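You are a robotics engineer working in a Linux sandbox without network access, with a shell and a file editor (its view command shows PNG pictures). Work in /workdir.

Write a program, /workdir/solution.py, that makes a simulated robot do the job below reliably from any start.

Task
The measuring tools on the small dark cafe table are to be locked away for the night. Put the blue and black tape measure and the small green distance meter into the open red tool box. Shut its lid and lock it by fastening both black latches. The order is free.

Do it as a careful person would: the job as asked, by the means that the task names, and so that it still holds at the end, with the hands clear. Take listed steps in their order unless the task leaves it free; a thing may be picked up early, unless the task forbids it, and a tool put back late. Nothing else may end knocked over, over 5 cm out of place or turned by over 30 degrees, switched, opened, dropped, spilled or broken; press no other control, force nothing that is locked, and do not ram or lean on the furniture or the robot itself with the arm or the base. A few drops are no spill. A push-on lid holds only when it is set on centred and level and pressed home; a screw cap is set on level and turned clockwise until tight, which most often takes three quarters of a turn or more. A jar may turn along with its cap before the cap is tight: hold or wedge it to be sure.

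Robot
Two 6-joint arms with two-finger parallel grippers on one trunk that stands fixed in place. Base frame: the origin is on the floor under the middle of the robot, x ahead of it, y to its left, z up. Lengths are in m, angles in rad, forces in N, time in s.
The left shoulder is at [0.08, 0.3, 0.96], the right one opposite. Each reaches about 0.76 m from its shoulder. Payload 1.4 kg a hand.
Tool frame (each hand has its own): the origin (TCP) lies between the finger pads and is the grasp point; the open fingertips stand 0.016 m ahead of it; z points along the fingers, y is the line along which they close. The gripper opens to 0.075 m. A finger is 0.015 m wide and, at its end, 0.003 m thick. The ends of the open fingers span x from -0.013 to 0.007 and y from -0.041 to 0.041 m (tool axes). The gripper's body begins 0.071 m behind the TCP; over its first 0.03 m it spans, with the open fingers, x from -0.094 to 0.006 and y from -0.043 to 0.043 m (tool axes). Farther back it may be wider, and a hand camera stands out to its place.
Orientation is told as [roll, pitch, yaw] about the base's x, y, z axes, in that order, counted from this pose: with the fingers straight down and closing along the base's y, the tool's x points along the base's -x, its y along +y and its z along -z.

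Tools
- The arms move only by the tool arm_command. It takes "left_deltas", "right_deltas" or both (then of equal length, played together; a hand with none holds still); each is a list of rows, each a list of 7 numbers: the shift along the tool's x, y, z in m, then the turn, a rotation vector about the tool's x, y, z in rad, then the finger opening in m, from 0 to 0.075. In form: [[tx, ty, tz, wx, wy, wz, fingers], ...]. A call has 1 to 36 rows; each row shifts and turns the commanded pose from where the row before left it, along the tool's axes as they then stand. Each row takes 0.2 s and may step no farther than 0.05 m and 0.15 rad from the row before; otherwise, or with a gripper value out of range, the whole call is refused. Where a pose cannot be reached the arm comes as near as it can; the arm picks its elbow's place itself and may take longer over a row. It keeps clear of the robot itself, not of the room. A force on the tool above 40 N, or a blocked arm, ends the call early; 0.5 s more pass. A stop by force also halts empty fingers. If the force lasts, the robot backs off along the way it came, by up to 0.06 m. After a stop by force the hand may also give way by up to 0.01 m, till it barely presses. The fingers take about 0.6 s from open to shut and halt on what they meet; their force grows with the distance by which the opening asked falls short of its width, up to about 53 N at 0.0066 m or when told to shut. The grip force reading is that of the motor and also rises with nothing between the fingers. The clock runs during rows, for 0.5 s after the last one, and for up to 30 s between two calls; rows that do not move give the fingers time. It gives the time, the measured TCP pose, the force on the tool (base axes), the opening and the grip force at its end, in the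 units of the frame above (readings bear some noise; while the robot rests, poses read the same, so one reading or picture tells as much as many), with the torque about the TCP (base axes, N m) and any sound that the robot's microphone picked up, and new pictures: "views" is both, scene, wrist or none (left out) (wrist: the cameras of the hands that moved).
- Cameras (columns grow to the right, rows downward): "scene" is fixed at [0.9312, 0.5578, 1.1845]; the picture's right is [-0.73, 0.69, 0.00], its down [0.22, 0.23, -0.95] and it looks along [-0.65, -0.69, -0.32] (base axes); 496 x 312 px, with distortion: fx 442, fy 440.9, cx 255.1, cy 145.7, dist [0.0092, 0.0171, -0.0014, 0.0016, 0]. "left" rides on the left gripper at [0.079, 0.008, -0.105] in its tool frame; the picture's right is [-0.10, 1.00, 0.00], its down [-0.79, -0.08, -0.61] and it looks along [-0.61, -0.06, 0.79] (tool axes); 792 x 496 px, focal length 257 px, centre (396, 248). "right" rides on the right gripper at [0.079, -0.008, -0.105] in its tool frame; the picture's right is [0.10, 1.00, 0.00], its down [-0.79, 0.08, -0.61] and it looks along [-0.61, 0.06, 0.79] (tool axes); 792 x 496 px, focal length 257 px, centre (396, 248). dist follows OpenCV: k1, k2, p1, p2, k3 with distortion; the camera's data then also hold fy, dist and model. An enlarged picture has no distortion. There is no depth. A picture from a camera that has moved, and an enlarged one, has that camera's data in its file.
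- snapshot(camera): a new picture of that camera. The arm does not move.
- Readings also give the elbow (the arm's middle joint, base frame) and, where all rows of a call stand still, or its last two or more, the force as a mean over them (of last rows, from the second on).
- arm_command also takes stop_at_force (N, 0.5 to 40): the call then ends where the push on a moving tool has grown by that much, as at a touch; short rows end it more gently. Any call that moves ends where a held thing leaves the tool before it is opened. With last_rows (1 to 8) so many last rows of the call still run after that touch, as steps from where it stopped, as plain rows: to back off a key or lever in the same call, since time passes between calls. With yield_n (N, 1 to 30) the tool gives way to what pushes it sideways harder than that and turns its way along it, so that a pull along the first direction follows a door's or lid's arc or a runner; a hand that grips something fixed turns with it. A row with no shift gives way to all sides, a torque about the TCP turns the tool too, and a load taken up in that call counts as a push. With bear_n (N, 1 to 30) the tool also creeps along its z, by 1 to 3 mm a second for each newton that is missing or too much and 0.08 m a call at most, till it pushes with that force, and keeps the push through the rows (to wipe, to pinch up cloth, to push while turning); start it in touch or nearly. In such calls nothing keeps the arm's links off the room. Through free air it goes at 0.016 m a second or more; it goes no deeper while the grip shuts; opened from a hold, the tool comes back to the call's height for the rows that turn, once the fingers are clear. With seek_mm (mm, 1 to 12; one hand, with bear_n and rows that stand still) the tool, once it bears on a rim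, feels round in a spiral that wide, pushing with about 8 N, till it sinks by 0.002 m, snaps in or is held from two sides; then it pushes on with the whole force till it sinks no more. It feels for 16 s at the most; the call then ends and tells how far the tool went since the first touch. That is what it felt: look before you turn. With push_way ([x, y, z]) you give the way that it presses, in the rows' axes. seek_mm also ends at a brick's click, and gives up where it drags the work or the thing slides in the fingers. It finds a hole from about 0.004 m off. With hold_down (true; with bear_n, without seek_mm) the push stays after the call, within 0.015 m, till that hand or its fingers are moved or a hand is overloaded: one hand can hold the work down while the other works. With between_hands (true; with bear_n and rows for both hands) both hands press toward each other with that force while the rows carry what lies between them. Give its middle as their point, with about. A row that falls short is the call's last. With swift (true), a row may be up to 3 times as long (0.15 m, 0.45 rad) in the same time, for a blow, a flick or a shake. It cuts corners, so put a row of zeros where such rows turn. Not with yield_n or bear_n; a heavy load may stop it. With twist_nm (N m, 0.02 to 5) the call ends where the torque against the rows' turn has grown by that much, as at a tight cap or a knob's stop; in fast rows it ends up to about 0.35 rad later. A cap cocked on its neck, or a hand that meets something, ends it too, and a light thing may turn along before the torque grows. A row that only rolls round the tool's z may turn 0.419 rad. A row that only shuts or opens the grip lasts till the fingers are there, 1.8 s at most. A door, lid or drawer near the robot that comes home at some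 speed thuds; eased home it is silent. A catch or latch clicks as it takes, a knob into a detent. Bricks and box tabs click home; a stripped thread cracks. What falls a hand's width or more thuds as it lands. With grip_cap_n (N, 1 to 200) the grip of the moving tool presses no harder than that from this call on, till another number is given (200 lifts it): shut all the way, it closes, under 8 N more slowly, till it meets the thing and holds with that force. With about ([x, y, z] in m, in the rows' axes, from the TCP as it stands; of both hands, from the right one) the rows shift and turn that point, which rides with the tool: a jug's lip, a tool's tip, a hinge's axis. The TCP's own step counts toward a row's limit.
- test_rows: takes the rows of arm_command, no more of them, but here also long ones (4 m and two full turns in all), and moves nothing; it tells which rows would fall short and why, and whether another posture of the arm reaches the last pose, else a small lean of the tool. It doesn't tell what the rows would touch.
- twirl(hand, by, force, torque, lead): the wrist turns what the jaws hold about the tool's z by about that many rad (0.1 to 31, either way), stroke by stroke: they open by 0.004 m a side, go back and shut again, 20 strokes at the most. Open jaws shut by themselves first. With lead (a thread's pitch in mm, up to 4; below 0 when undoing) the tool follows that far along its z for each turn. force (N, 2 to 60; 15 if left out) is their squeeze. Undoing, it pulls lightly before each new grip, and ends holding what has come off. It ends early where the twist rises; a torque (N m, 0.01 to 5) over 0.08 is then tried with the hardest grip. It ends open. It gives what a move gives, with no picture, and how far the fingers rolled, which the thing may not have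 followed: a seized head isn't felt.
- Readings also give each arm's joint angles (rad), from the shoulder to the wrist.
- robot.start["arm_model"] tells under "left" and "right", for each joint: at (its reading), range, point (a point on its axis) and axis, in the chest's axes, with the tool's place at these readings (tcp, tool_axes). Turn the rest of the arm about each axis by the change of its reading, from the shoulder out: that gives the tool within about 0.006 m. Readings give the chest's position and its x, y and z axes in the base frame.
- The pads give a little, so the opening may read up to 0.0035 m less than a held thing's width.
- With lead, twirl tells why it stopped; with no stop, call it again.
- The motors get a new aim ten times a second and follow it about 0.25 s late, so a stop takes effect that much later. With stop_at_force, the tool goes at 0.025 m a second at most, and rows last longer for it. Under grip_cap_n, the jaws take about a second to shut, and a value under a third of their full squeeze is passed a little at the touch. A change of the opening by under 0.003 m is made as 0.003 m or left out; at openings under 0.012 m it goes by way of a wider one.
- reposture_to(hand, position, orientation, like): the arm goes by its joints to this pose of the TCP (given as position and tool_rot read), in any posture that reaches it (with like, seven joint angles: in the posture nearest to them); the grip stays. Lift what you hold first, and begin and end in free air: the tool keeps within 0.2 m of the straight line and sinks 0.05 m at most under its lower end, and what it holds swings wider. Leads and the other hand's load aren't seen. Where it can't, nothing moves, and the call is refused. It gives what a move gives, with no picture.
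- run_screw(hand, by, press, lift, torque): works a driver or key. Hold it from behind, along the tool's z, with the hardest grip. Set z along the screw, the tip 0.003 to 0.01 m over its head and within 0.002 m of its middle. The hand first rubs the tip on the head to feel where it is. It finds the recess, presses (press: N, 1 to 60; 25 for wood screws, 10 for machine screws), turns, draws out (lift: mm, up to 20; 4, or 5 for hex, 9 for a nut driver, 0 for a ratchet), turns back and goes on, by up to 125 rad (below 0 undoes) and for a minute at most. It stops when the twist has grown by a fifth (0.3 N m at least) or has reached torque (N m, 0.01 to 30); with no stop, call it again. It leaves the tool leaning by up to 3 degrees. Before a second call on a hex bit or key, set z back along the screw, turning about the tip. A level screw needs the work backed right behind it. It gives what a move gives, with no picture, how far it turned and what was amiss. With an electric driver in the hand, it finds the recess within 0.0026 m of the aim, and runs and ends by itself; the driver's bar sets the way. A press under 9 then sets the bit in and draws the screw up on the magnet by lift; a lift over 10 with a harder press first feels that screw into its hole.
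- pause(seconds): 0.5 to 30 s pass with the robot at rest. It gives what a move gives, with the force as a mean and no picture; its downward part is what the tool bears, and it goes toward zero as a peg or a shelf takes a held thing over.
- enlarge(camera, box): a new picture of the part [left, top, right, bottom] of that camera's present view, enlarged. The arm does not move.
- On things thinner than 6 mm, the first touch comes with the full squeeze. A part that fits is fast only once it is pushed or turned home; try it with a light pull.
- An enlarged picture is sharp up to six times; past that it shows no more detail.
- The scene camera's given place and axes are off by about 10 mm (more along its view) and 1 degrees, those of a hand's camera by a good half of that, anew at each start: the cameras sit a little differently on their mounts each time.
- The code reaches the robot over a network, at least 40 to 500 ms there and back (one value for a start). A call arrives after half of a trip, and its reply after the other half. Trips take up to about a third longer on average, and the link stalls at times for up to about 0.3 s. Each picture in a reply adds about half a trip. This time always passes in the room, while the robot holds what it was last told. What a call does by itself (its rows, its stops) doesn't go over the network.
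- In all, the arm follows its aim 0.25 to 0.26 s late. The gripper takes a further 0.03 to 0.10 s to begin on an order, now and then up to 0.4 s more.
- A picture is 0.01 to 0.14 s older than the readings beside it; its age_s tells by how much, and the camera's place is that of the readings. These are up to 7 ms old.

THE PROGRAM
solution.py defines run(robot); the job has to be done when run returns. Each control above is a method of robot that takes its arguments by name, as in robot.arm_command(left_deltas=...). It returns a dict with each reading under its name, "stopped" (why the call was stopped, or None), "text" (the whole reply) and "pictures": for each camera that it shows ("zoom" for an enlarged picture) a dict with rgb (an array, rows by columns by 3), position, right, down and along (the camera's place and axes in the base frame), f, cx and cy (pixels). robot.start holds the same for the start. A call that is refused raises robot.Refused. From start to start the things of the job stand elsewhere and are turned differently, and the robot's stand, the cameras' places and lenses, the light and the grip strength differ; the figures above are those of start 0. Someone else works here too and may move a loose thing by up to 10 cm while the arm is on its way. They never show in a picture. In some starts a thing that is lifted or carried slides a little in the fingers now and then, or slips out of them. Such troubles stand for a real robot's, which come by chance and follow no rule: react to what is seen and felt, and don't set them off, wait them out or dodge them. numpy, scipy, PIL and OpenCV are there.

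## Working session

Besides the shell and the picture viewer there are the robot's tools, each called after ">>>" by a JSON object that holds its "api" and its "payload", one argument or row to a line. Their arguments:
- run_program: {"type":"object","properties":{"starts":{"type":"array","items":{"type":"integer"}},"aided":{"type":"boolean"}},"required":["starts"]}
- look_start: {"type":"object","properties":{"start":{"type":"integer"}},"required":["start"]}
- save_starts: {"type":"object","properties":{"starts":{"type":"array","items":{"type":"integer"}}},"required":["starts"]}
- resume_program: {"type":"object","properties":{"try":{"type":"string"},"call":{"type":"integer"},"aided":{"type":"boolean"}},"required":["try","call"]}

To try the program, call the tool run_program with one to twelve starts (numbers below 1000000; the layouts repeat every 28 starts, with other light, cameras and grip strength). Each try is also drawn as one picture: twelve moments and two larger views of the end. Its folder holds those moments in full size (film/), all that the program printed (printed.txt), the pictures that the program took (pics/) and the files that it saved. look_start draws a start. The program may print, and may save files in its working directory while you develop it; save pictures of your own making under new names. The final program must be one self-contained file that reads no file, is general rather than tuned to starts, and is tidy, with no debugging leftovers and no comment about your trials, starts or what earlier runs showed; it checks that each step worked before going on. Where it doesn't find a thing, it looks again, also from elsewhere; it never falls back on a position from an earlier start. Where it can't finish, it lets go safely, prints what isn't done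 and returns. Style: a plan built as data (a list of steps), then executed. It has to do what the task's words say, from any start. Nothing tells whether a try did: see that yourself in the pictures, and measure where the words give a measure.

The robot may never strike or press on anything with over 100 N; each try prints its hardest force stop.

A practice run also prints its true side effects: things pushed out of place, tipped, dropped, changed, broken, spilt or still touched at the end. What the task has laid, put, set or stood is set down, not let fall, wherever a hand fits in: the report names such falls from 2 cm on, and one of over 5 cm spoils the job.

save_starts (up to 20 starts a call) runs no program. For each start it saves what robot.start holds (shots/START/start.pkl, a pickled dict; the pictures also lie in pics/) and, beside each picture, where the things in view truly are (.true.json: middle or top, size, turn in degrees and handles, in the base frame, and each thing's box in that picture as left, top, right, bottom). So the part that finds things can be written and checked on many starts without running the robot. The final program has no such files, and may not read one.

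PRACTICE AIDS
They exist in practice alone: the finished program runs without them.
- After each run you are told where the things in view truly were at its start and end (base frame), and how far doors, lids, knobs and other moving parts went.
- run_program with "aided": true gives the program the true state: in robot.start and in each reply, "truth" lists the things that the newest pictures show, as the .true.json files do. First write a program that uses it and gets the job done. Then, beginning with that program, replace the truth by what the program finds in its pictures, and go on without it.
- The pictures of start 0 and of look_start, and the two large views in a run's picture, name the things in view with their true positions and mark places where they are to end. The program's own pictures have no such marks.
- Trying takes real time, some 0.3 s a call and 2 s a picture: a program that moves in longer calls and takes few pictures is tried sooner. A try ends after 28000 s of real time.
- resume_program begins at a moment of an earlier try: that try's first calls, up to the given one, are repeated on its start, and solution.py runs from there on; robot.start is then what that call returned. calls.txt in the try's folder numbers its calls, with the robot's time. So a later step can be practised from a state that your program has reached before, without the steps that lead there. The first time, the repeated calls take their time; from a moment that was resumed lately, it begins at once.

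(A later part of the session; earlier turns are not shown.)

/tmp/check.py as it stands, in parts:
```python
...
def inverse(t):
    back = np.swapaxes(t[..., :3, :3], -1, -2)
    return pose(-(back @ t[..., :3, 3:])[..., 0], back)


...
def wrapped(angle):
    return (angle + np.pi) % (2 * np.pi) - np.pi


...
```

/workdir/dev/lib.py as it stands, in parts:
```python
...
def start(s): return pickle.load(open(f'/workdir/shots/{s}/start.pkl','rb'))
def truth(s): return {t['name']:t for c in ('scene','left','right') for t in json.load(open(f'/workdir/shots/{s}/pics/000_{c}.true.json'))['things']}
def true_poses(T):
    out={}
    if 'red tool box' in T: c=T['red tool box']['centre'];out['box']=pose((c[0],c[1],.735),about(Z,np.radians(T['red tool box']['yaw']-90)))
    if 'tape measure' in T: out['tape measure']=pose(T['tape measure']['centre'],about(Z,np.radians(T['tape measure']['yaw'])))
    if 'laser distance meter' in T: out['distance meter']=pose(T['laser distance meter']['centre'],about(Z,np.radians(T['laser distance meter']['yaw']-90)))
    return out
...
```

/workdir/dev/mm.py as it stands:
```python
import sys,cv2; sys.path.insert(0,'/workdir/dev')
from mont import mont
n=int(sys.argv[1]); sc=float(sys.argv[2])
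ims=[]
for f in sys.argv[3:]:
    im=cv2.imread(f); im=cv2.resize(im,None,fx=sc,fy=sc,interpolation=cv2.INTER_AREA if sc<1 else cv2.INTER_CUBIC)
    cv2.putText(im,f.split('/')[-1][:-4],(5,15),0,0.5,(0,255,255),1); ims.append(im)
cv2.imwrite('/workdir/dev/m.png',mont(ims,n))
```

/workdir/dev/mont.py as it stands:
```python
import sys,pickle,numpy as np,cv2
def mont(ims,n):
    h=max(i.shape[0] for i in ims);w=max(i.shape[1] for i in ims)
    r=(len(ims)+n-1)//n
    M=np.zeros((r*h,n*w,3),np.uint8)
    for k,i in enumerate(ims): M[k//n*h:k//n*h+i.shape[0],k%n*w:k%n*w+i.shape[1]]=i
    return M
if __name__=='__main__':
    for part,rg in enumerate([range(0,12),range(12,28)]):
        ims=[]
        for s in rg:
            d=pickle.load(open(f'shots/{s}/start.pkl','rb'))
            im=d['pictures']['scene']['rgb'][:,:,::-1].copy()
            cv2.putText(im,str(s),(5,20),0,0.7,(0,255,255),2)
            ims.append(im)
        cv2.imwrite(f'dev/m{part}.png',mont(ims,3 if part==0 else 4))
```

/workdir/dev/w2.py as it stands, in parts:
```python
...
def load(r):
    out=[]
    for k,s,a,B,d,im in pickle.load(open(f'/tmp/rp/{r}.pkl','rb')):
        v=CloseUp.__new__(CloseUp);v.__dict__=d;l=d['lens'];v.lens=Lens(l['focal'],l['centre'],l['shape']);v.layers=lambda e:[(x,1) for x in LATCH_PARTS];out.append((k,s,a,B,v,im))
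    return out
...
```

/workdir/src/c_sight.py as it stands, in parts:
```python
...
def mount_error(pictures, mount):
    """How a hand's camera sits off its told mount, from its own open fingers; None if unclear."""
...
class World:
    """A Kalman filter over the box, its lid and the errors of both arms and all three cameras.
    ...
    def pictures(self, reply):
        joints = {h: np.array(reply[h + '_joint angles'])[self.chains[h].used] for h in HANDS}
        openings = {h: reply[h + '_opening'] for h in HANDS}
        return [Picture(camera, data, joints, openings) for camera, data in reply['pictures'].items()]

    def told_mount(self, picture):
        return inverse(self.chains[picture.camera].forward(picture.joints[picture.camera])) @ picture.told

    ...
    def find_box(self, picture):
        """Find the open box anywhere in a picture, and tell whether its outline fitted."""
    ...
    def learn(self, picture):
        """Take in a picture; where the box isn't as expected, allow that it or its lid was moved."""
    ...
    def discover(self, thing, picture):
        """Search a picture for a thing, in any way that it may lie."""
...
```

>>> {"api": "run_program", "payload": {
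  "starts": [2015,2013,2011,2006],
  "aided": true
}}

```text
start 2015: the program ran to its end; ended at 239 s after 112 calls; force stops 0; side effects: none; picture: runs/030_start2015/film.png
truly, at the start (base frame, m): tape measure middle [0.313, 0.12, 0.768], turned -125.0 degrees; laser distance meter middle [0.424, 0.054, 0.749], turned 30.0 degrees; red tool box lid middle [0.65, -0.198, 1.009], turned to 78.0 degrees (shut 0.0, open 100.0); red tool box first latch middle [0.512, 0.042, 0.863], turned to 80.0 degrees (shut 0.0, open 80.0); red tool box second latch middle [0.411, -0.06, 0.863], turned to 80.0 degrees (shut 0.0, open 80.0); red tool box middle [0.566, -0.113, 0.81], turned -135.0 degrees; work glove middle [0.65, 0.265, 0.764]; measure key middle [0.431, 0.041, 0.768], slid to -0.0 (shut 0.0, open 0.004); work glove middle [0.728, 0.344, 0.764]; chipboard offcut middle [0.767, 0.244, 0.743], turned 137.0 degrees; open screw box middle [0.751, 0.128, 0.809], turned 135.0 degrees
truly, at the end (base frame, m): tape measure middle [0.6, -0.065, 0.774], turned -45.0 degrees; red tool box lid middle [0.565, -0.113, 0.911], turned to -0.0 degrees (shut 0.0, open 100.0); red tool box first latch middle [0.526, 0.029, 0.885], turned to 0.0 degrees (shut 0.0, open 80.0); red tool box second latch middle [0.424, -0.073, 0.885], turned to 0.1 degrees (shut 0.0, open 80.0)
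truly, parts that move: red tool box lid turns from 0 (shut) to 100 (open) degrees: 78 at the start, -0 to 78 on the way, -0 at the end; red tool box first latch turns from 0 (shut) to 80 (open) degrees: 80 at the start, 0 to 80 on the way, 0 at the end; red tool box second latch turns from 0 (shut) to 80 (open) degrees: 80 at the start, 0.1 to 80 on the way, 0.1 at the end; measure key slides from 0 (shut) to 4 (open) mm: -0 at the start, -0 to -0 on the way, -0 at the end
Both tools are in the box, its lid is shut and both latches are fastened.

start 2013: the program ran to its end; ended at 264 s after 119 calls; force stops 0; side effects: none; picture: runs/030_start2013/film.png
truly, at the start (base frame, m): tape measure middle [0.32, 0.0, 0.768], turned 3.0 degrees; laser distance meter middle [0.417, 0.092, 0.749], turned -153.0 degrees; red tool box lid middle [0.615, -0.162, 1.009], turned to 78.0 degrees (shut 0.0, open 100.0); red tool box first latch middle [0.477, 0.077, 0.863], turned to 80.0 degrees (shut 0.0, open 80.0); red tool box second latch middle [0.375, -0.024, 0.863], turned to 80.0 degrees (shut 0.0, open 80.0); measure key middle [0.41, 0.105, 0.768], slid to -0.0 (shut 0.0, open 0.004); work glove middle [0.614, 0.3, 0.764]; red tool box middle [0.53, -0.078, 0.81], turned -135.0 degrees; work glove middle [0.692, 0.379, 0.764]; open screw box middle [0.715, 0.164, 0.809], turned 135.0 degrees; chipboard offcut middle [0.732, 0.279, 0.743], turned 137.0 degrees; masking tape roll middle [0.806, -0.396, 0.888], turned 135.0 degrees; masking tape roll middle [0.806, -0.396, 0.924], turned 135.0 degrees; open screw box middle [0.82, 0.242, 0.804], turned -130.0 degrees; black flask middle [0.507, -0.709, 1.015], turned 135.0 degrees;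 crumpled cloth middle [0.723, -0.595, 0.902], turned 165.0 degrees
truly, at the end (base frame, m): tape measure middle [0.541, -0.048, 0.774], turned 45.0 degrees; laser distance meter middle [0.532, -0.14, 0.755], turned -135.0 degrees; red tool box lid middle [0.53, -0.077, 0.911], turned to -0.0 degrees (shut 0.0, open 100.0); red tool box first latch middle [0.49, 0.064, 0.885], turned to 0.0 degrees (shut 0.0, open 80.0); red tool box second latch middle [0.389, -0.038, 0.885], turned to 0.0 degrees (shut 0.0, open 80.0); black flask middle [0.507, -0.709, 1.015], turned 135.0 degrees
truly, parts that move: red tool box lid turns from 0 (shut) to 100 (open) degrees: 78 at the start, -0 to 78 on the way, -0 at the end; red tool box first latch turns from 0 (shut) to 80 (open) degrees: 80 at the start, -0 to 80 on the way, 0 at the end; red tool box second latch turns from 0 (shut) to 80 (open) degrees: 80 at the start, -0 to 80 on the way, 0 at the end; measure key slides from 0 (shut) to 4 (open) mm: -0 at the start, -0 to -0 on the way, -0 at the end
Both tools are in the box, its lid is shut and both latches are fastened.

start 2011: the program ran to its end; ended at 255 s after 112 calls; force stops 0; side effects: none; picture: runs/030_start2011/film.png
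truly, at the start (base frame, m): tape measure middle [0.285, -0.016, 0.768], turned -67.0 degrees; laser distance meter middle [0.4, 0.095, 0.749], turned -98.0 degrees; red tool box lid middle [0.58, -0.198, 1.009], turned to 78.0 degrees (shut 0.0, open 100.0); red tool box first latch middle [0.442, 0.042, 0.863], turned to 80.0 degrees (shut 0.0, open 80.0); red tool box second latch middle [0.34, -0.06, 0.863], turned to 80.0 degrees (shut 0.0, open 80.0); work glove middle [0.579, 0.265, 0.764]; measure key middle [0.385, 0.097, 0.768], slid to -0.0 (shut 0.0, open 0.004); red tool box middle [0.495, -0.113, 0.81], turned -135.0 degrees; work glove middle [0.657, 0.344, 0.764]; chipboard offcut middle [0.697, 0.244, 0.743], turned 137.0 degrees; open screw box middle [0.68, 0.128, 0.809], turned 135.0 degrees; open screw box middle [0.784, 0.207, 0.804], turned -130.0 degrees
truly, at the end (base frame, m): tape measure middle [0.534, -0.084, 0.774], turned -44.0 degrees; red tool box lid middle [0.495, -0.113, 0.911], turned to -0.0 degrees (shut 0.0, open 100.0); red tool box first latch middle [0.455, 0.029, 0.885], turned to 0.0 degrees (shut 0.0, open 80.0); red tool box second latch middle [0.353, -0.073, 0.885], turned to 0.0 degrees (shut 0.0, open 80.0); black flask middle [0.472, -0.745, 1.015], turned 135.0 degrees; red tool box middle [0.495, -0.113, 0.81], turned -135.0 degrees; work glove middle [0.579, 0.265, 0.764]
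truly, parts that move: red tool box lid turns from 0 (shut) to 100 (open) degrees: 78 at the start, -0 to 78 on the way, -0 at the end; red tool box first latch turns from 0 (shut) to 80 (open) degrees: 80 at the start, -0 to 80 on the way, 0 at the end; red tool box second latch turns from 0 (shut) to 80 (open) degrees: 80 at the start, 0 to 80 on the way, 0 at the end; measure key slides from 0 (shut) to 4 (open) mm: -0 at the start, -0 to -0 on the way, -0 at the end
Both tools are in the box, its lid is shut and both latches are fastened.

start 2006: the program ran to its end; ended at 295 s after 136 calls; force stops 0; side effects: none; picture: runs/030_start2006/film.png
truly, at the start (base frame, m): tape measure middle [0.398, -0.028, 0.768], turned -23.0 degrees; laser distance meter middle [0.414, 0.168, 0.749], turned 144.0 degrees; red tool box lid middle [0.65, -0.198, 1.009], turned to 78.0 degrees (shut 0.0, open 100.0); red tool box first latch middle [0.512, 0.042, 0.863], turned to 80.0 degrees (shut 0.0, open 80.0); red tool box second latch middle [0.411, -0.06, 0.863], turned to 80.0 degrees (shut 0.0, open 80.0); measure key middle [0.422, 0.18, 0.768], slid to -0.0 (shut 0.0, open 0.004); red tool box middle [0.566, -0.113, 0.81], turned -135.0 degrees; work glove middle [0.65, 0.265, 0.764]; work glove middle [0.728, 0.344, 0.764]; chipboard offcut middle [0.767, 0.244, 0.743], turned 137.0 degrees; open screw box middle [0.751, 0.128, 0.809], turned 135.0 degrees
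truly, at the end (base frame, m): tape measure middle [0.555, -0.159, 0.774], turned -47.0 degrees; red tool box lid middle [0.565, -0.113, 0.911], turned to -0.0 degrees (shut 0.0, open 100.0); red tool box first latch middle [0.526, 0.029, 0.885], turned to 0.0 degrees (shut 0.0, open 80.0); red tool box second latch middle [0.424, -0.073, 0.885], turned to 0.0 degrees (shut 0.0, open 80.0)
truly, parts that move: red tool box lid turns from 0 (shut) to 100 (open) degrees: 78 at the start, -0 to 78 on the way, -0 at the end; red tool box first latch turns from 0 (shut) to 80 (open) degrees: 80 at the start, 0 to 80 on the way, 0 at the end; red tool box second latch turns from 0 (shut) to 80 (open) degrees: 80 at the start, 0 to 80 on the way, 0 at the end; measure key slides from 0 (shut) to 4 (open) mm: -0 at the start, -0 to -0 on the way, -0 at the end
Both tools are in the box, its lid is shut and both latches are fastened.
```

```bash
cd /workdir; python3 dev/sm.py 030 | cut -c1-200
```

```text
030_start2006 calls 136 cpu 40 rss 274 lllrrRr tr0.58l> st0.10 tr0.37r tr0.36r sh0.85 tr0.49r pa0.33 | latch 20.0/16.4 -2.6/0.1 2.7/0.1 27.1/23.4 0.5/0.1 2.0/0.1 | maxe 12.0
030_start2011 calls 112 cpu 34 rss 264 lllrrr tr0.55r tr0.54r sh0.84 tr0.51r pa0.33 | latch -2.8/0.1 -2.2/0.0 1.8/0.0 16.9/13.2 4.5/0.1 1.6/0.1 | maxe 12.0
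030_start2013 calls 119 cpu 45 rss 264 lllrrr tr0.74r tr0.84r sh1.59 tr1.15l pa0.33 | latch 18.7/14.2 -3.5/0.0 1.9/0.0 17.4/12.6 5.5/0.0 2.1/0.0 | maxe 12.0
030_start2015 calls 112 cpu 40 rss 264 lllrrRr tr0.47r tr0.56r sh1.57 tr0.67r pa0.40 | latch 23.6/20.3 -3.2/0.1 2.3/0.1 19.4/14.6 1.2/0.1 1.7/0.1 | maxe 12.0
```

>>> {"api": "save_starts", "payload": {
  "starts": [500,501,502,503,504,505,506,507,508,509,510,511,512,513,514,515,516,517,518,519]
}}

```text
shots/500: start.pkl, pics/000_scene.true.json, pics/000_right.true.json, pics/000_left.true.json
shots/501: start.pkl, pics/000_scene.true.json, pics/000_right.true.json, pics/000_left.true.json
shots/502: start.pkl, pics/000_scene.true.json, pics/000_right.true.json, pics/000_left.true.json
shots/503: start.pkl, pics/000_scene.true.json, pics/000_right.true.json, pics/000_left.true.json
shots/504: start.pkl, pics/000_scene.true.json, pics/000_right.true.json, pics/000_left.true.json
shots/505: start.pkl, pics/000_scene.true.json, pics/000_right.true.json, pics/000_left.true.json
shots/506: start.pkl, pics/000_scene.true.json, pics/000_right.true.json, pics/000_left.true.json
shots/507: start.pkl, pics/000_scene.true.json, pics/000_right.true.json, pics/000_left.true.json
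shots/508: start.pkl, pics/000_scene.true.json, pics/000_right.true.json, pics/000_left.true.json
shots/509: start.pkl, pics/000_scene.true.json, pics/000_right.true.json, pics/000_left.true.json
shots/510: start.pkl, pics/000_scene.true.json, pics/000_right.true.json, pics/000_left.true.json
shots/511: start.pkl, pics/000_scene.true.json, pics/000_right.true.json, pics/000_left.true.json
shots/512: start.pkl, pics/000_scene.true.json, pics/000_right.true.json, pics/000_left.true.json
shots/513: start.pkl, pics/000_scene.true.json, pics/000_right.true.json, pics/000_left.true.json
shots/514: start.pkl, pics/000_scene.true.json, pics/000_right.true.json, pics/000_left.true.json
shots/515: start.pkl, pics/000_scene.true.json, pics/000_right.true.json, pics/000_left.true.json
shots/516: start.pkl, pics/000_scene.true.json, pics/000_right.true.json, pics/000_left.true.json
shots/517: start.pkl, pics/000_scene.true.json, pics/000_right.true.json, pics/000_left.true.json
shots/518: start.pkl, pics/000_scene.true.json, pics/000_right.true.json, pics/000_left.true.json
shots/519: start.pkl, pics/000_scene.true.json, pics/000_right.true.json, pics/000_left.true.json
```

>>> {"api": "save_starts", "payload": {
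  "starts": [520,521,522,523,524,525,526,527,528,529,530,531,532,533,534,535,536,537,538,539]
}}

```text
shots/520: start.pkl, pics/000_scene.true.json, pics/000_right.true.json, pics/000_left.true.json
shots/521: start.pkl, pics/000_scene.true.json, pics/000_right.true.json, pics/000_left.true.json
shots/522: start.pkl, pics/000_scene.true.json, pics/000_right.true.json, pics/000_left.true.json
shots/523: start.pkl, pics/000_scene.true.json, pics/000_right.true.json, pics/000_left.true.json
shots/524: start.pkl, pics/000_scene.true.json, pics/000_right.true.json, pics/000_left.true.json
shots/525: start.pkl, pics/000_scene.true.json, pics/000_right.true.json, pics/000_left.true.json
shots/526: start.pkl, pics/000_scene.true.json, pics/000_right.true.json, pics/000_left.true.json
shots/527: start.pkl, pics/000_scene.true.json, pics/000_right.true.json, pics/000_left.true.json
shots/528: start.pkl, pics/000_scene.true.json, pics/000_right.true.json, pics/000_left.true.json
shots/529: start.pkl, pics/000_scene.true.json, pics/000_right.true.json, pics/000_left.true.json
shots/530: start.pkl, pics/000_scene.true.json, pics/000_right.true.json, pics/000_left.true.json
shots/531: start.pkl, pics/000_scene.true.json, pics/000_right.true.json, pics/000_left.true.json
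shots/532: start.pkl, pics/000_scene.true.json, pics/000_right.true.json, pics/000_left.true.json
shots/533: start.pkl, pics/000_scene.true.json, pics/000_right.true.json, pics/000_left.true.json
shots/534: start.pkl, pics/000_scene.true.json, pics/000_right.true.json, pics/000_left.true.json
shots/535: start.pkl, pics/000_scene.true.json, pics/000_right.true.json, pics/000_left.true.json
shots/536: start.pkl, pics/000_scene.true.json, pics/000_right.true.json, pics/000_left.true.json
shots/537: start.pkl, pics/000_scene.true.json, pics/000_right.true.json, pics/000_left.true.json
shots/538: start.pkl, pics/000_scene.true.json, pics/000_right.true.json, pics/000_left.true.json
shots/539: start.pkl, pics/000_scene.true.json, pics/000_right.true.json, pics/000_left.true.json
```

>>> {"api": "save_starts", "payload": {
  "starts": [540,541,542,543,544,545,546,547,548,549,550,551,552,553,554,555,556,557,558,559]
}}

```text
shots/540: start.pkl, pics/000_scene.true.json, pics/000_right.true.json, pics/000_left.true.json
shots/541: start.pkl, pics/000_scene.true.json, pics/000_right.true.json, pics/000_left.true.json
shots/542: start.pkl, pics/000_scene.true.json, pics/000_right.true.json, pics/000_left.true.json
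shots/543: start.pkl, pics/000_scene.true.json, pics/000_right.true.json, pics/000_left.true.json
shots/544: start.pkl, pics/000_scene.true.json, pics/000_right.true.json, pics/000_left.true.json
shots/545: start.pkl, pics/000_scene.true.json, pics/000_right.true.json, pics/000_left.true.json
shots/546: start.pkl, pics/000_scene.true.json, pics/000_right.true.json, pics/000_left.true.json
shots/547: start.pkl, pics/000_scene.true.json, pics/000_right.true.json, pics/000_left.true.json
shots/548: start.pkl, pics/000_scene.true.json, pics/000_right.true.json, pics/000_left.true.json
shots/549: start.pkl, pics/000_scene.true.json, pics/000_right.true.json, pics/000_left.true.json
shots/550: start.pkl, pics/000_scene.true.json, pics/000_right.true.json, pics/000_left.true.json
shots/551: start.pkl, pics/000_scene.true.json, pics/000_right.true.json, pics/000_left.true.json
shots/552: start.pkl, pics/000_scene.true.json, pics/000_right.true.json, pics/000_left.true.json
shots/553: start.pkl, pics/000_scene.true.json, pics/000_right.true.json, pics/000_left.true.json
shots/554: start.pkl, pics/000_scene.true.json, pics/000_right.true.json, pics/000_left.true.json
shots/555: start.pkl, pics/000_scene.true.json, pics/000_right.true.json, pics/000_left.true.json
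shots/556: start.pkl, pics/000_scene.true.json, pics/000_right.true.json, pics/000_left.true.json
shots/557: start.pkl, pics/000_scene.true.json, pics/000_right.true.json, pics/000_left.true.json
shots/558: start.pkl, pics/000_scene.true.json, pics/000_right.true.json, pics/000_left.true.json
shots/559: start.pkl, pics/000_scene.true.json, pics/000_right.true.json, pics/000_left.true.json
```

>>> {"api": "save_starts", "payload": {
  "starts": [560,561,562,563,564,565,566,567,568,569,570,571,572,573,574,575,576,577,578,579]
}}

```text
shots/560: start.pkl, pics/000_scene.true.json, pics/000_right.true.json, pics/000_left.true.json
shots/561: start.pkl, pics/000_scene.true.json, pics/000_right.true.json, pics/000_left.true.json
shots/562: start.pkl, pics/000_scene.true.json, pics/000_right.true.json, pics/000_left.true.json
shots/563: start.pkl, pics/000_scene.true.json, pics/000_right.true.json, pics/000_left.true.json
shots/564: start.pkl, pics/000_scene.true.json, pics/000_right.true.json, pics/000_left.true.json
shots/565: start.pkl, pics/000_scene.true.json, pics/000_right.true.json, pics/000_left.true.json
shots/566: start.pkl, pics/000_scene.true.json, pics/000_right.true.json, pics/000_left.true.json
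shots/567: start.pkl, pics/000_scene.true.json, pics/000_right.true.json, pics/000_left.true.json
shots/568: start.pkl, pics/000_scene.true.json, pics/000_right.true.json, pics/000_left.true.json
shots/569: start.pkl, pics/000_scene.true.json, pics/000_right.true.json, pics/000_left.true.json
shots/570: start.pkl, pics/000_scene.true.json, pics/000_right.true.json, pics/000_left.true.json
shots/571: start.pkl, pics/000_scene.true.json, pics/000_right.true.json, pics/000_left.true.json
shots/572: start.pkl, pics/000_scene.true.json, pics/000_right.true.json, pics/000_left.true.json
shots/573: start.pkl, pics/000_scene.true.json, pics/000_right.true.json, pics/000_left.true.json
shots/574: start.pkl, pics/000_scene.true.json, pics/000_right.true.json, pics/000_left.true.json
shots/575: start.pkl, pics/000_scene.true.json, pics/000_right.true.json, pics/000_left.true.json
shots/576: start.pkl, pics/000_scene.true.json, pics/000_right.true.json, pics/000_left.true.json
shots/577: start.pkl, pics/000_scene.true.json, pics/000_right.true.json, pics/000_left.true.json
shots/578: start.pkl, pics/000_scene.true.json, pics/000_right.true.json, pics/000_left.true.json
shots/579: start.pkl, pics/000_scene.true.json, pics/000_right.true.json, pics/000_left.true.json
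```

>>> {"api": "save_starts", "payload": {
  "starts": [580,581,582,583,584,585,586,587,588,589,590,591,592,593,594,595,596,597,598,599]
}}

```text
shots/580: start.pkl, pics/000_scene.true.json, pics/000_right.true.json, pics/000_left.true.json
shots/581: start.pkl, pics/000_scene.true.json, pics/000_right.true.json, pics/000_left.true.json
shots/582: start.pkl, pics/000_scene.true.json, pics/000_right.true.json, pics/000_left.true.json
shots/583: start.pkl, pics/000_scene.true.json, pics/000_right.true.json, pics/000_left.true.json
shots/584: start.pkl, pics/000_scene.true.json, pics/000_right.true.json, pics/000_left.true.json
shots/585: start.pkl, pics/000_scene.true.json, pics/000_right.true.json, pics/000_left.true.json
shots/586: start.pkl, pics/000_scene.true.json, pics/000_right.true.json, pics/000_left.true.json
shots/587: start.pkl, pics/000_scene.true.json, pics/000_right.true.json, pics/000_left.true.json
shots/588: start.pkl, pics/000_scene.true.json, pics/000_right.true.json, pics/000_left.true.json
shots/589: start.pkl, pics/000_scene.true.json, pics/000_right.true.json, pics/000_left.true.json
shots/590: start.pkl, pics/000_scene.true.json, pics/000_right.true.json, pics/000_left.true.json
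shots/591: start.pkl, pics/000_scene.true.json, pics/000_right.true.json, pics/000_left.true.json
shots/592: start.pkl, pics/000_scene.true.json, pics/000_right.true.json, pics/000_left.true.json
shots/593: start.pkl, pics/000_scene.true.json, pics/000_right.true.json, pics/000_left.true.json
shots/594: start.pkl, pics/000_scene.true.json, pics/000_right.true.json, pics/000_left.true.json
shots/595: start.pkl, pics/000_scene.true.json, pics/000_right.true.json, pics/000_left.true.json
shots/596: start.pkl, pics/000_scene.true.json, pics/000_right.true.json, pics/000_left.true.json
shots/597: start.pkl, pics/000_scene.true.json, pics/000_right.true.json, pics/000_left.true.json
shots/598: start.pkl, pics/000_scene.true.json, pics/000_right.true.json, pics/000_left.true.json
shots/599: start.pkl, pics/000_scene.true.json, pics/000_right.true.json, pics/000_left.true.json
```

>>> {"api": "save_starts", "payload": {
  "starts": [600,601,602,603,604,605,606,607,608,609,610,611,612,613,614,615,616,617,618,619]
}}

```text
shots/600: start.pkl, pics/000_scene.true.json, pics/000_right.true.json, pics/000_left.true.json
shots/601: start.pkl, pics/000_scene.true.json, pics/000_right.true.json, pics/000_left.true.json
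shots/602: start.pkl, pics/000_scene.true.json, pics/000_right.true.json, pics/000_left.true.json
shots/603: start.pkl, pics/000_scene.true.json, pics/000_right.true.json, pics/000_left.true.json
shots/604: start.pkl, pics/000_scene.true.json, pics/000_right.true.json, pics/000_left.true.json
shots/605: start.pkl, pics/000_scene.true.json, pics/000_right.true.json, pics/000_left.true.json
shots/606: start.pkl, pics/000_scene.true.json, pics/000_right.true.json, pics/000_left.true.json
shots/607: start.pkl, pics/000_scene.true.json, pics/000_right.true.json, pics/000_left.true.json
shots/608: start.pkl, pics/000_scene.true.json, pics/000_right.true.json, pics/000_left.true.json
shots/609: start.pkl, pics/000_scene.true.json, pics/000_right.true.json, pics/000_left.true.json
shots/610: start.pkl, pics/000_scene.true.json, pics/000_right.true.json, pics/000_left.true.json
shots/611: start.pkl, pics/000_scene.true.json, pics/000_right.true.json, pics/000_left.true.json
shots/612: start.pkl, pics/000_scene.true.json, pics/000_right.true.json, pics/000_left.true.json
shots/613: start.pkl, pics/000_scene.true.json, pics/000_right.true.json, pics/000_left.true.json
shots/614: start.pkl, pics/000_scene.true.json, pics/000_right.true.json, pics/000_left.true.json
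shots/615: start.pkl, pics/000_scene.true.json, pics/000_right.true.json, pics/000_left.true.json
shots/616: start.pkl, pics/000_scene.true.json, pics/000_right.true.json, pics/000_left.true.json
shots/617: start.pkl, pics/000_scene.true.json, pics/000_right.true.json, pics/000_left.true.json
shots/618: start.pkl, pics/000_scene.true.json, pics/000_right.true.json, pics/000_left.true.json
shots/619: start.pkl, pics/000_scene.true.json, pics/000_right.true.json, pics/000_left.true.json
```

>>> {"api": "save_starts", "payload": {
  "starts": [620,621,622,623,624,625,626,627,628,629,630,631,632,633,634,635,636,637,638,639]
}}

```text
shots/620: start.pkl, pics/000_scene.true.json, pics/000_right.true.json, pics/000_left.true.json
shots/621: start.pkl, pics/000_scene.true.json, pics/000_right.true.json, pics/000_left.true.json
shots/622: start.pkl, pics/000_scene.true.json, pics/000_right.true.json, pics/000_left.true.json
shots/623: start.pkl, pics/000_scene.true.json, pics/000_right.true.json, pics/000_left.true.json
shots/624: start.pkl, pics/000_scene.true.json, pics/000_right.true.json, pics/000_left.true.json
shots/625: start.pkl, pics/000_scene.true.json, pics/000_right.true.json, pics/000_left.true.json
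shots/626: start.pkl, pics/000_scene.true.json, pics/000_right.true.json, pics/000_left.true.json
shots/627: start.pkl, pics/000_scene.true.json, pics/000_right.true.json, pics/000_left.true.json
shots/628: start.pkl, pics/000_scene.true.json, pics/000_right.true.json, pics/000_left.true.json
shots/629: start.pkl, pics/000_scene.true.json, pics/000_right.true.json, pics/000_left.true.json
shots/630: start.pkl, pics/000_scene.true.json, pics/000_right.true.json, pics/000_left.true.json
shots/631: start.pkl, pics/000_scene.true.json, pics/000_right.true.json, pics/000_left.true.json
shots/632: start.pkl, pics/000_scene.true.json, pics/000_right.true.json, pics/000_left.true.json
shots/633: start.pkl, pics/000_scene.true.json, pics/000_right.true.json, pics/000_left.true.json
shots/634: start.pkl, pics/000_scene.true.json, pics/000_right.true.json, pics/000_left.true.json
shots/635: start.pkl, pics/000_scene.true.json, pics/000_right.true.json, pics/000_left.true.json
shots/636: start.pkl, pics/000_scene.true.json, pics/000_right.true.json, pics/000_left.true.json
shots/637: start.pkl, pics/000_scene.true.json, pics/000_right.true.json, pics/000_left.true.json
shots/638: start.pkl, pics/000_scene.true.json, pics/000_right.true.json, pics/000_left.true.json
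shots/639: start.pkl, pics/000_scene.true.json, pics/000_right.true.json, pics/000_left.true.json
```

```bash
cd /workdir; export OMP_NUM_THREADS=1 OPENBLAS_NUM_THREADS=1; cat > dev/q7.py <<'E'
exec(open('/workdir/dev/lib.py').read())
out={}
for s in range(int(sys.argv[1]),int(sys.argv[2])):
    S=start(s);W=World(S);P={p.camera:p for p in W.pictures(S)};TP=true_poses(truth(s));o={}
    ok=W.find_box(P['scene']);o['found']=ok;o['share']=P['scene'].note[1] if ok else 0
    B=TP['box'];o['err']=np.r_[(W.box()-B)[:3,3]*1000,np.degrees(wrapped(W.state[3]-math.atan2(B[1,0],B[0,0]))),np.degrees(W.lid)-78]
    for t in W.things:
        r=W.discover(t,P['scene']);o[t.name]=None
        if r and t.name in TP: o[t.name]=np.linalg.norm((W.box()@inverse(B)@TP[t.name]-t.pose)[:3,3])*1000
    for c,p in P.items():
        m=p.rgb.reshape(-1,3).mean(0);o['cast',c]=np.r_[m.mean(),m[0]/m[1],m[2]/m[1]]
    for h in HANDS:
        o['mount',h]=mount_error([P[h]],W.told_mount(P[h]))
        p=P[h];p.note=(0,0,0);W.learn(p);o['fit',h]=(p.fitted,)+tuple(p.note)
    out[s]=o
pickle.dump(out,open(f'/workdir/dev/q7_{sys.argv[1]}.pkl','wb'))
E
(python3 dev/q7.py 500 570 & python3 dev/q7.py 570 640; wait); cat > dev/q8.py <<'E'
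import pickle,glob,numpy as np
np.set_printoptions(precision=2,suppress=True,linewidth=190)
O={}
for f in glob.glob('/workdir/dev/q7_*.pkl'): O.update(pickle.load(open(f,'rb')))
S=sorted(O);print(len(S),'not found',[s for s in S if not O[s]['found']])
sh=np.array([O[s]['share'] for s in S]);print('share',[(S[k],round(sh[k],2)) for k in np.argsort(sh)[:6]])
E=np.array([O[s]['err'] for s in S]);print('err sd',E.std(0),'max',np.abs(E).max(0),[S[k] for k in np.abs(E).argmax(0)])
for n in('tape measure','distance meter'):
    v=[(O[s][n],s) for s in S if O[s][n] is not None];print(n,len(v),[(round(a),s) for a,s in sorted(v)[-6:]])
for c in('scene','left','right'):
    A=np.array([O[s]['cast',c] for s in S]);print(c,'min',A.min(0),[S[k] for k in A.argmin(0)],'max',A.max(0),[S[k] for k in A.argmax(0)])
for h in('left','right'):
    print(h,'no mount',[s for s in S if O[s]['mount',h] is None]);T=[s for s in S if O[s]['mount',h] is not None];M=np.array([O[s]['mount',h]*1000 for s in T]);print(M.std(0),np.abs(M).max(0),[T[k] for k in np.abs(M).argmax(0)])
    print(' odd fits',[(s,np.round(O[s]['fit',h][1:],2).tolist()) for s in S if O[s]['fit',h][1]>50 and not O[s]['fit',h][0]][:12],sum(O[s]['fit',h][0] for s in S))
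E
python3 dev/q8.py
```

```text
140 not found [515, 518, 545, 568, 576, 581, 587, 608]
share [(515, np.float64(0.0)), (518, np.float64(0.0)), (545, np.float64(0.0)), (608, np.float64(0.0)), (581, np.float64(0.0)), (587, np.float64(0.0))]
err sd [126.26  41.48 172.91  32.42  18.23] max [566.   399.09 735.   135.    78.  ] [587, 531, 515, 515, 515]
tape measure 72 [(6, 619), (7, 599), (7, 635), (9, 502), (9, 603), (10, 566)]
distance meter 128 [(9, 513), (9, 620), (12, 500), (21, 631), (36, 563), (38, 591)]
scene min [60.71  1.09  0.82] [570, 545, 636] max [104.83   1.34   1.  ] [610, 625, 517]
left min [84.57  1.11  0.86] [636, 531, 632] max [136.42   1.32   1.07] [613, 500, 518]
right min [52.93  1.13  0.83] [501, 579, 528] max [85.37  1.43  0.95] [624, 505, 630]
left no mount []
[3.4  3.36 6.45 5.55 7.46 4.02] [14.08  9.85 20.65 17.17 20.46 11.4 ] [584, 511, 554, 603, 603, 571]
 odd fits [(531, [53.0, 0.57, 17.88])] 118
right no mount []
[3.38 3.75 6.49 5.22 7.74 4.65] [ 8.88 13.32 20.05 13.38 23.2  16.45] [537, 574, 500, 616, 639, 600]
 odd fits [(531, [192.0, 0.35, 22.03]), (591, [64.0, 0.91, 11.52])] 130
```

```bash
cd /workdir
python3 dev/mm.py 3 0.85 $(for s in 515 518 545 568 576 581 587 608 531; do echo shots/$s/pics/000_scene.png; done); sed -n '/def red_fit/,/def outline_marks/p' src/c_sight.py; sed -n '/^def search/,/^def explore/p' src/a_geom.py
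```

```text
    def red_fit(self, picture, mask, factor):
        """A cost for states: minus the pixels of red, less those of other colours, in the box."""
        lens = picture.lens.smaller(factor)
        worth = 0.6 * (1 - picture.maps['red']) * (mask == 0) - picture.maps['red']
        worth = cv2.resize(worth, lens.shape[::-1], interpolation=cv2.INTER_AREA)

        def cost(states):
            costs = []
            for state, seen in zip(states, inverse(self.eye(picture, states)) @ self.box(states)):
                canvas = lens.canvas()
                for solid, frame in self.red_parts(state):
                    lens.paint(canvas, solid, seen @ frame)
                costs.append(cv2.sumElems(worth * canvas)[0])
            return np.array(costs)
        return cost

    def find_box(self, picture):
        """Find the open box anywhere in a picture, and tell whether its outline fitted."""
        picture.eye = self.eye(picture, self.state)
        fit = self.red_fit(picture, self.robot_mask(picture, picture.lens, picture.eye), 3)
        patches = cv2.morphologyEx((picture.maps['red'] > 0.5).astype(np.uint8), cv2.MORPH_CLOSE,
                                   np.ones((7, 7), np.uint8))
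        _, _, sizes, middles = cv2.connectedComponentsWithStats(patches)

        def states(samples):
            return np.c_[samples, np.tile(self.state[LID + 1:], (len(samples), 1))]

        def cost(samples):
            turned_away = np.cos(samples[:, 3] - np.arctan2(samples[:, 1], samples[:, 0])) > 0.2
            return fit(states(samples)) + 2000 * (samples[:, LID] - LID_OPEN) ** 2 + 500 * turned_away

        found = []
        for k in 1 + np.argsort(-sizes[1:, 4])[:2]:
            distance = picture.lens.focal * math.sqrt(0.1 / sizes[k, 4])
            foot = spot(picture.eye, picture.lens.rays(middles[k]) * distance) - 0.17 * Z
            if distance < 2.0:
                found += [search(cost, np.r_[foot, heading, LID_OPEN], (0.06, 0.06, 0.04, 0.3, 0.05), 10, 48)
                          for heading in np.linspace(0.5, 1.5, 7) * np.pi]
        found = [search(cost, guess, (0.02, 0.02, 0.015, 0.08, 0.04), 12)
                 for _, guess in sorted(found, key=lambda f: f[0])[:3]]
        fits = [self.fit_outline(picture, states(guess[None])[0], self.spread) for _, guess in found]
        return self.adopt(picture, max(fits, key=lambda fit: fit.share, default=NO_FIT))

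    def outline_marks(self, picture, mask, state):
def search(cost, mean, spread, rounds=14, count=60):
    """The least cost, and where it is, by sampling ever closer round the best samples."""
    mean, spread = np.array(mean, float), np.array(spread, float)
    best = (cost(mean[None])[0], mean)
    for _ in range(rounds):
        samples = mean + spread * DICE.standard_normal((count, len(mean)))
        samples[0] = best[1]
        costs = cost(samples)
        good = np.argsort(costs)[:count // 6]
        best = (costs[good[0]], samples[good[0]])
        mean, spread = samples[good].mean(0), 0.55 * spread + 0.45 * samples[good].std(0)
    return best


def explore(cost, low, high, count=4000):
```

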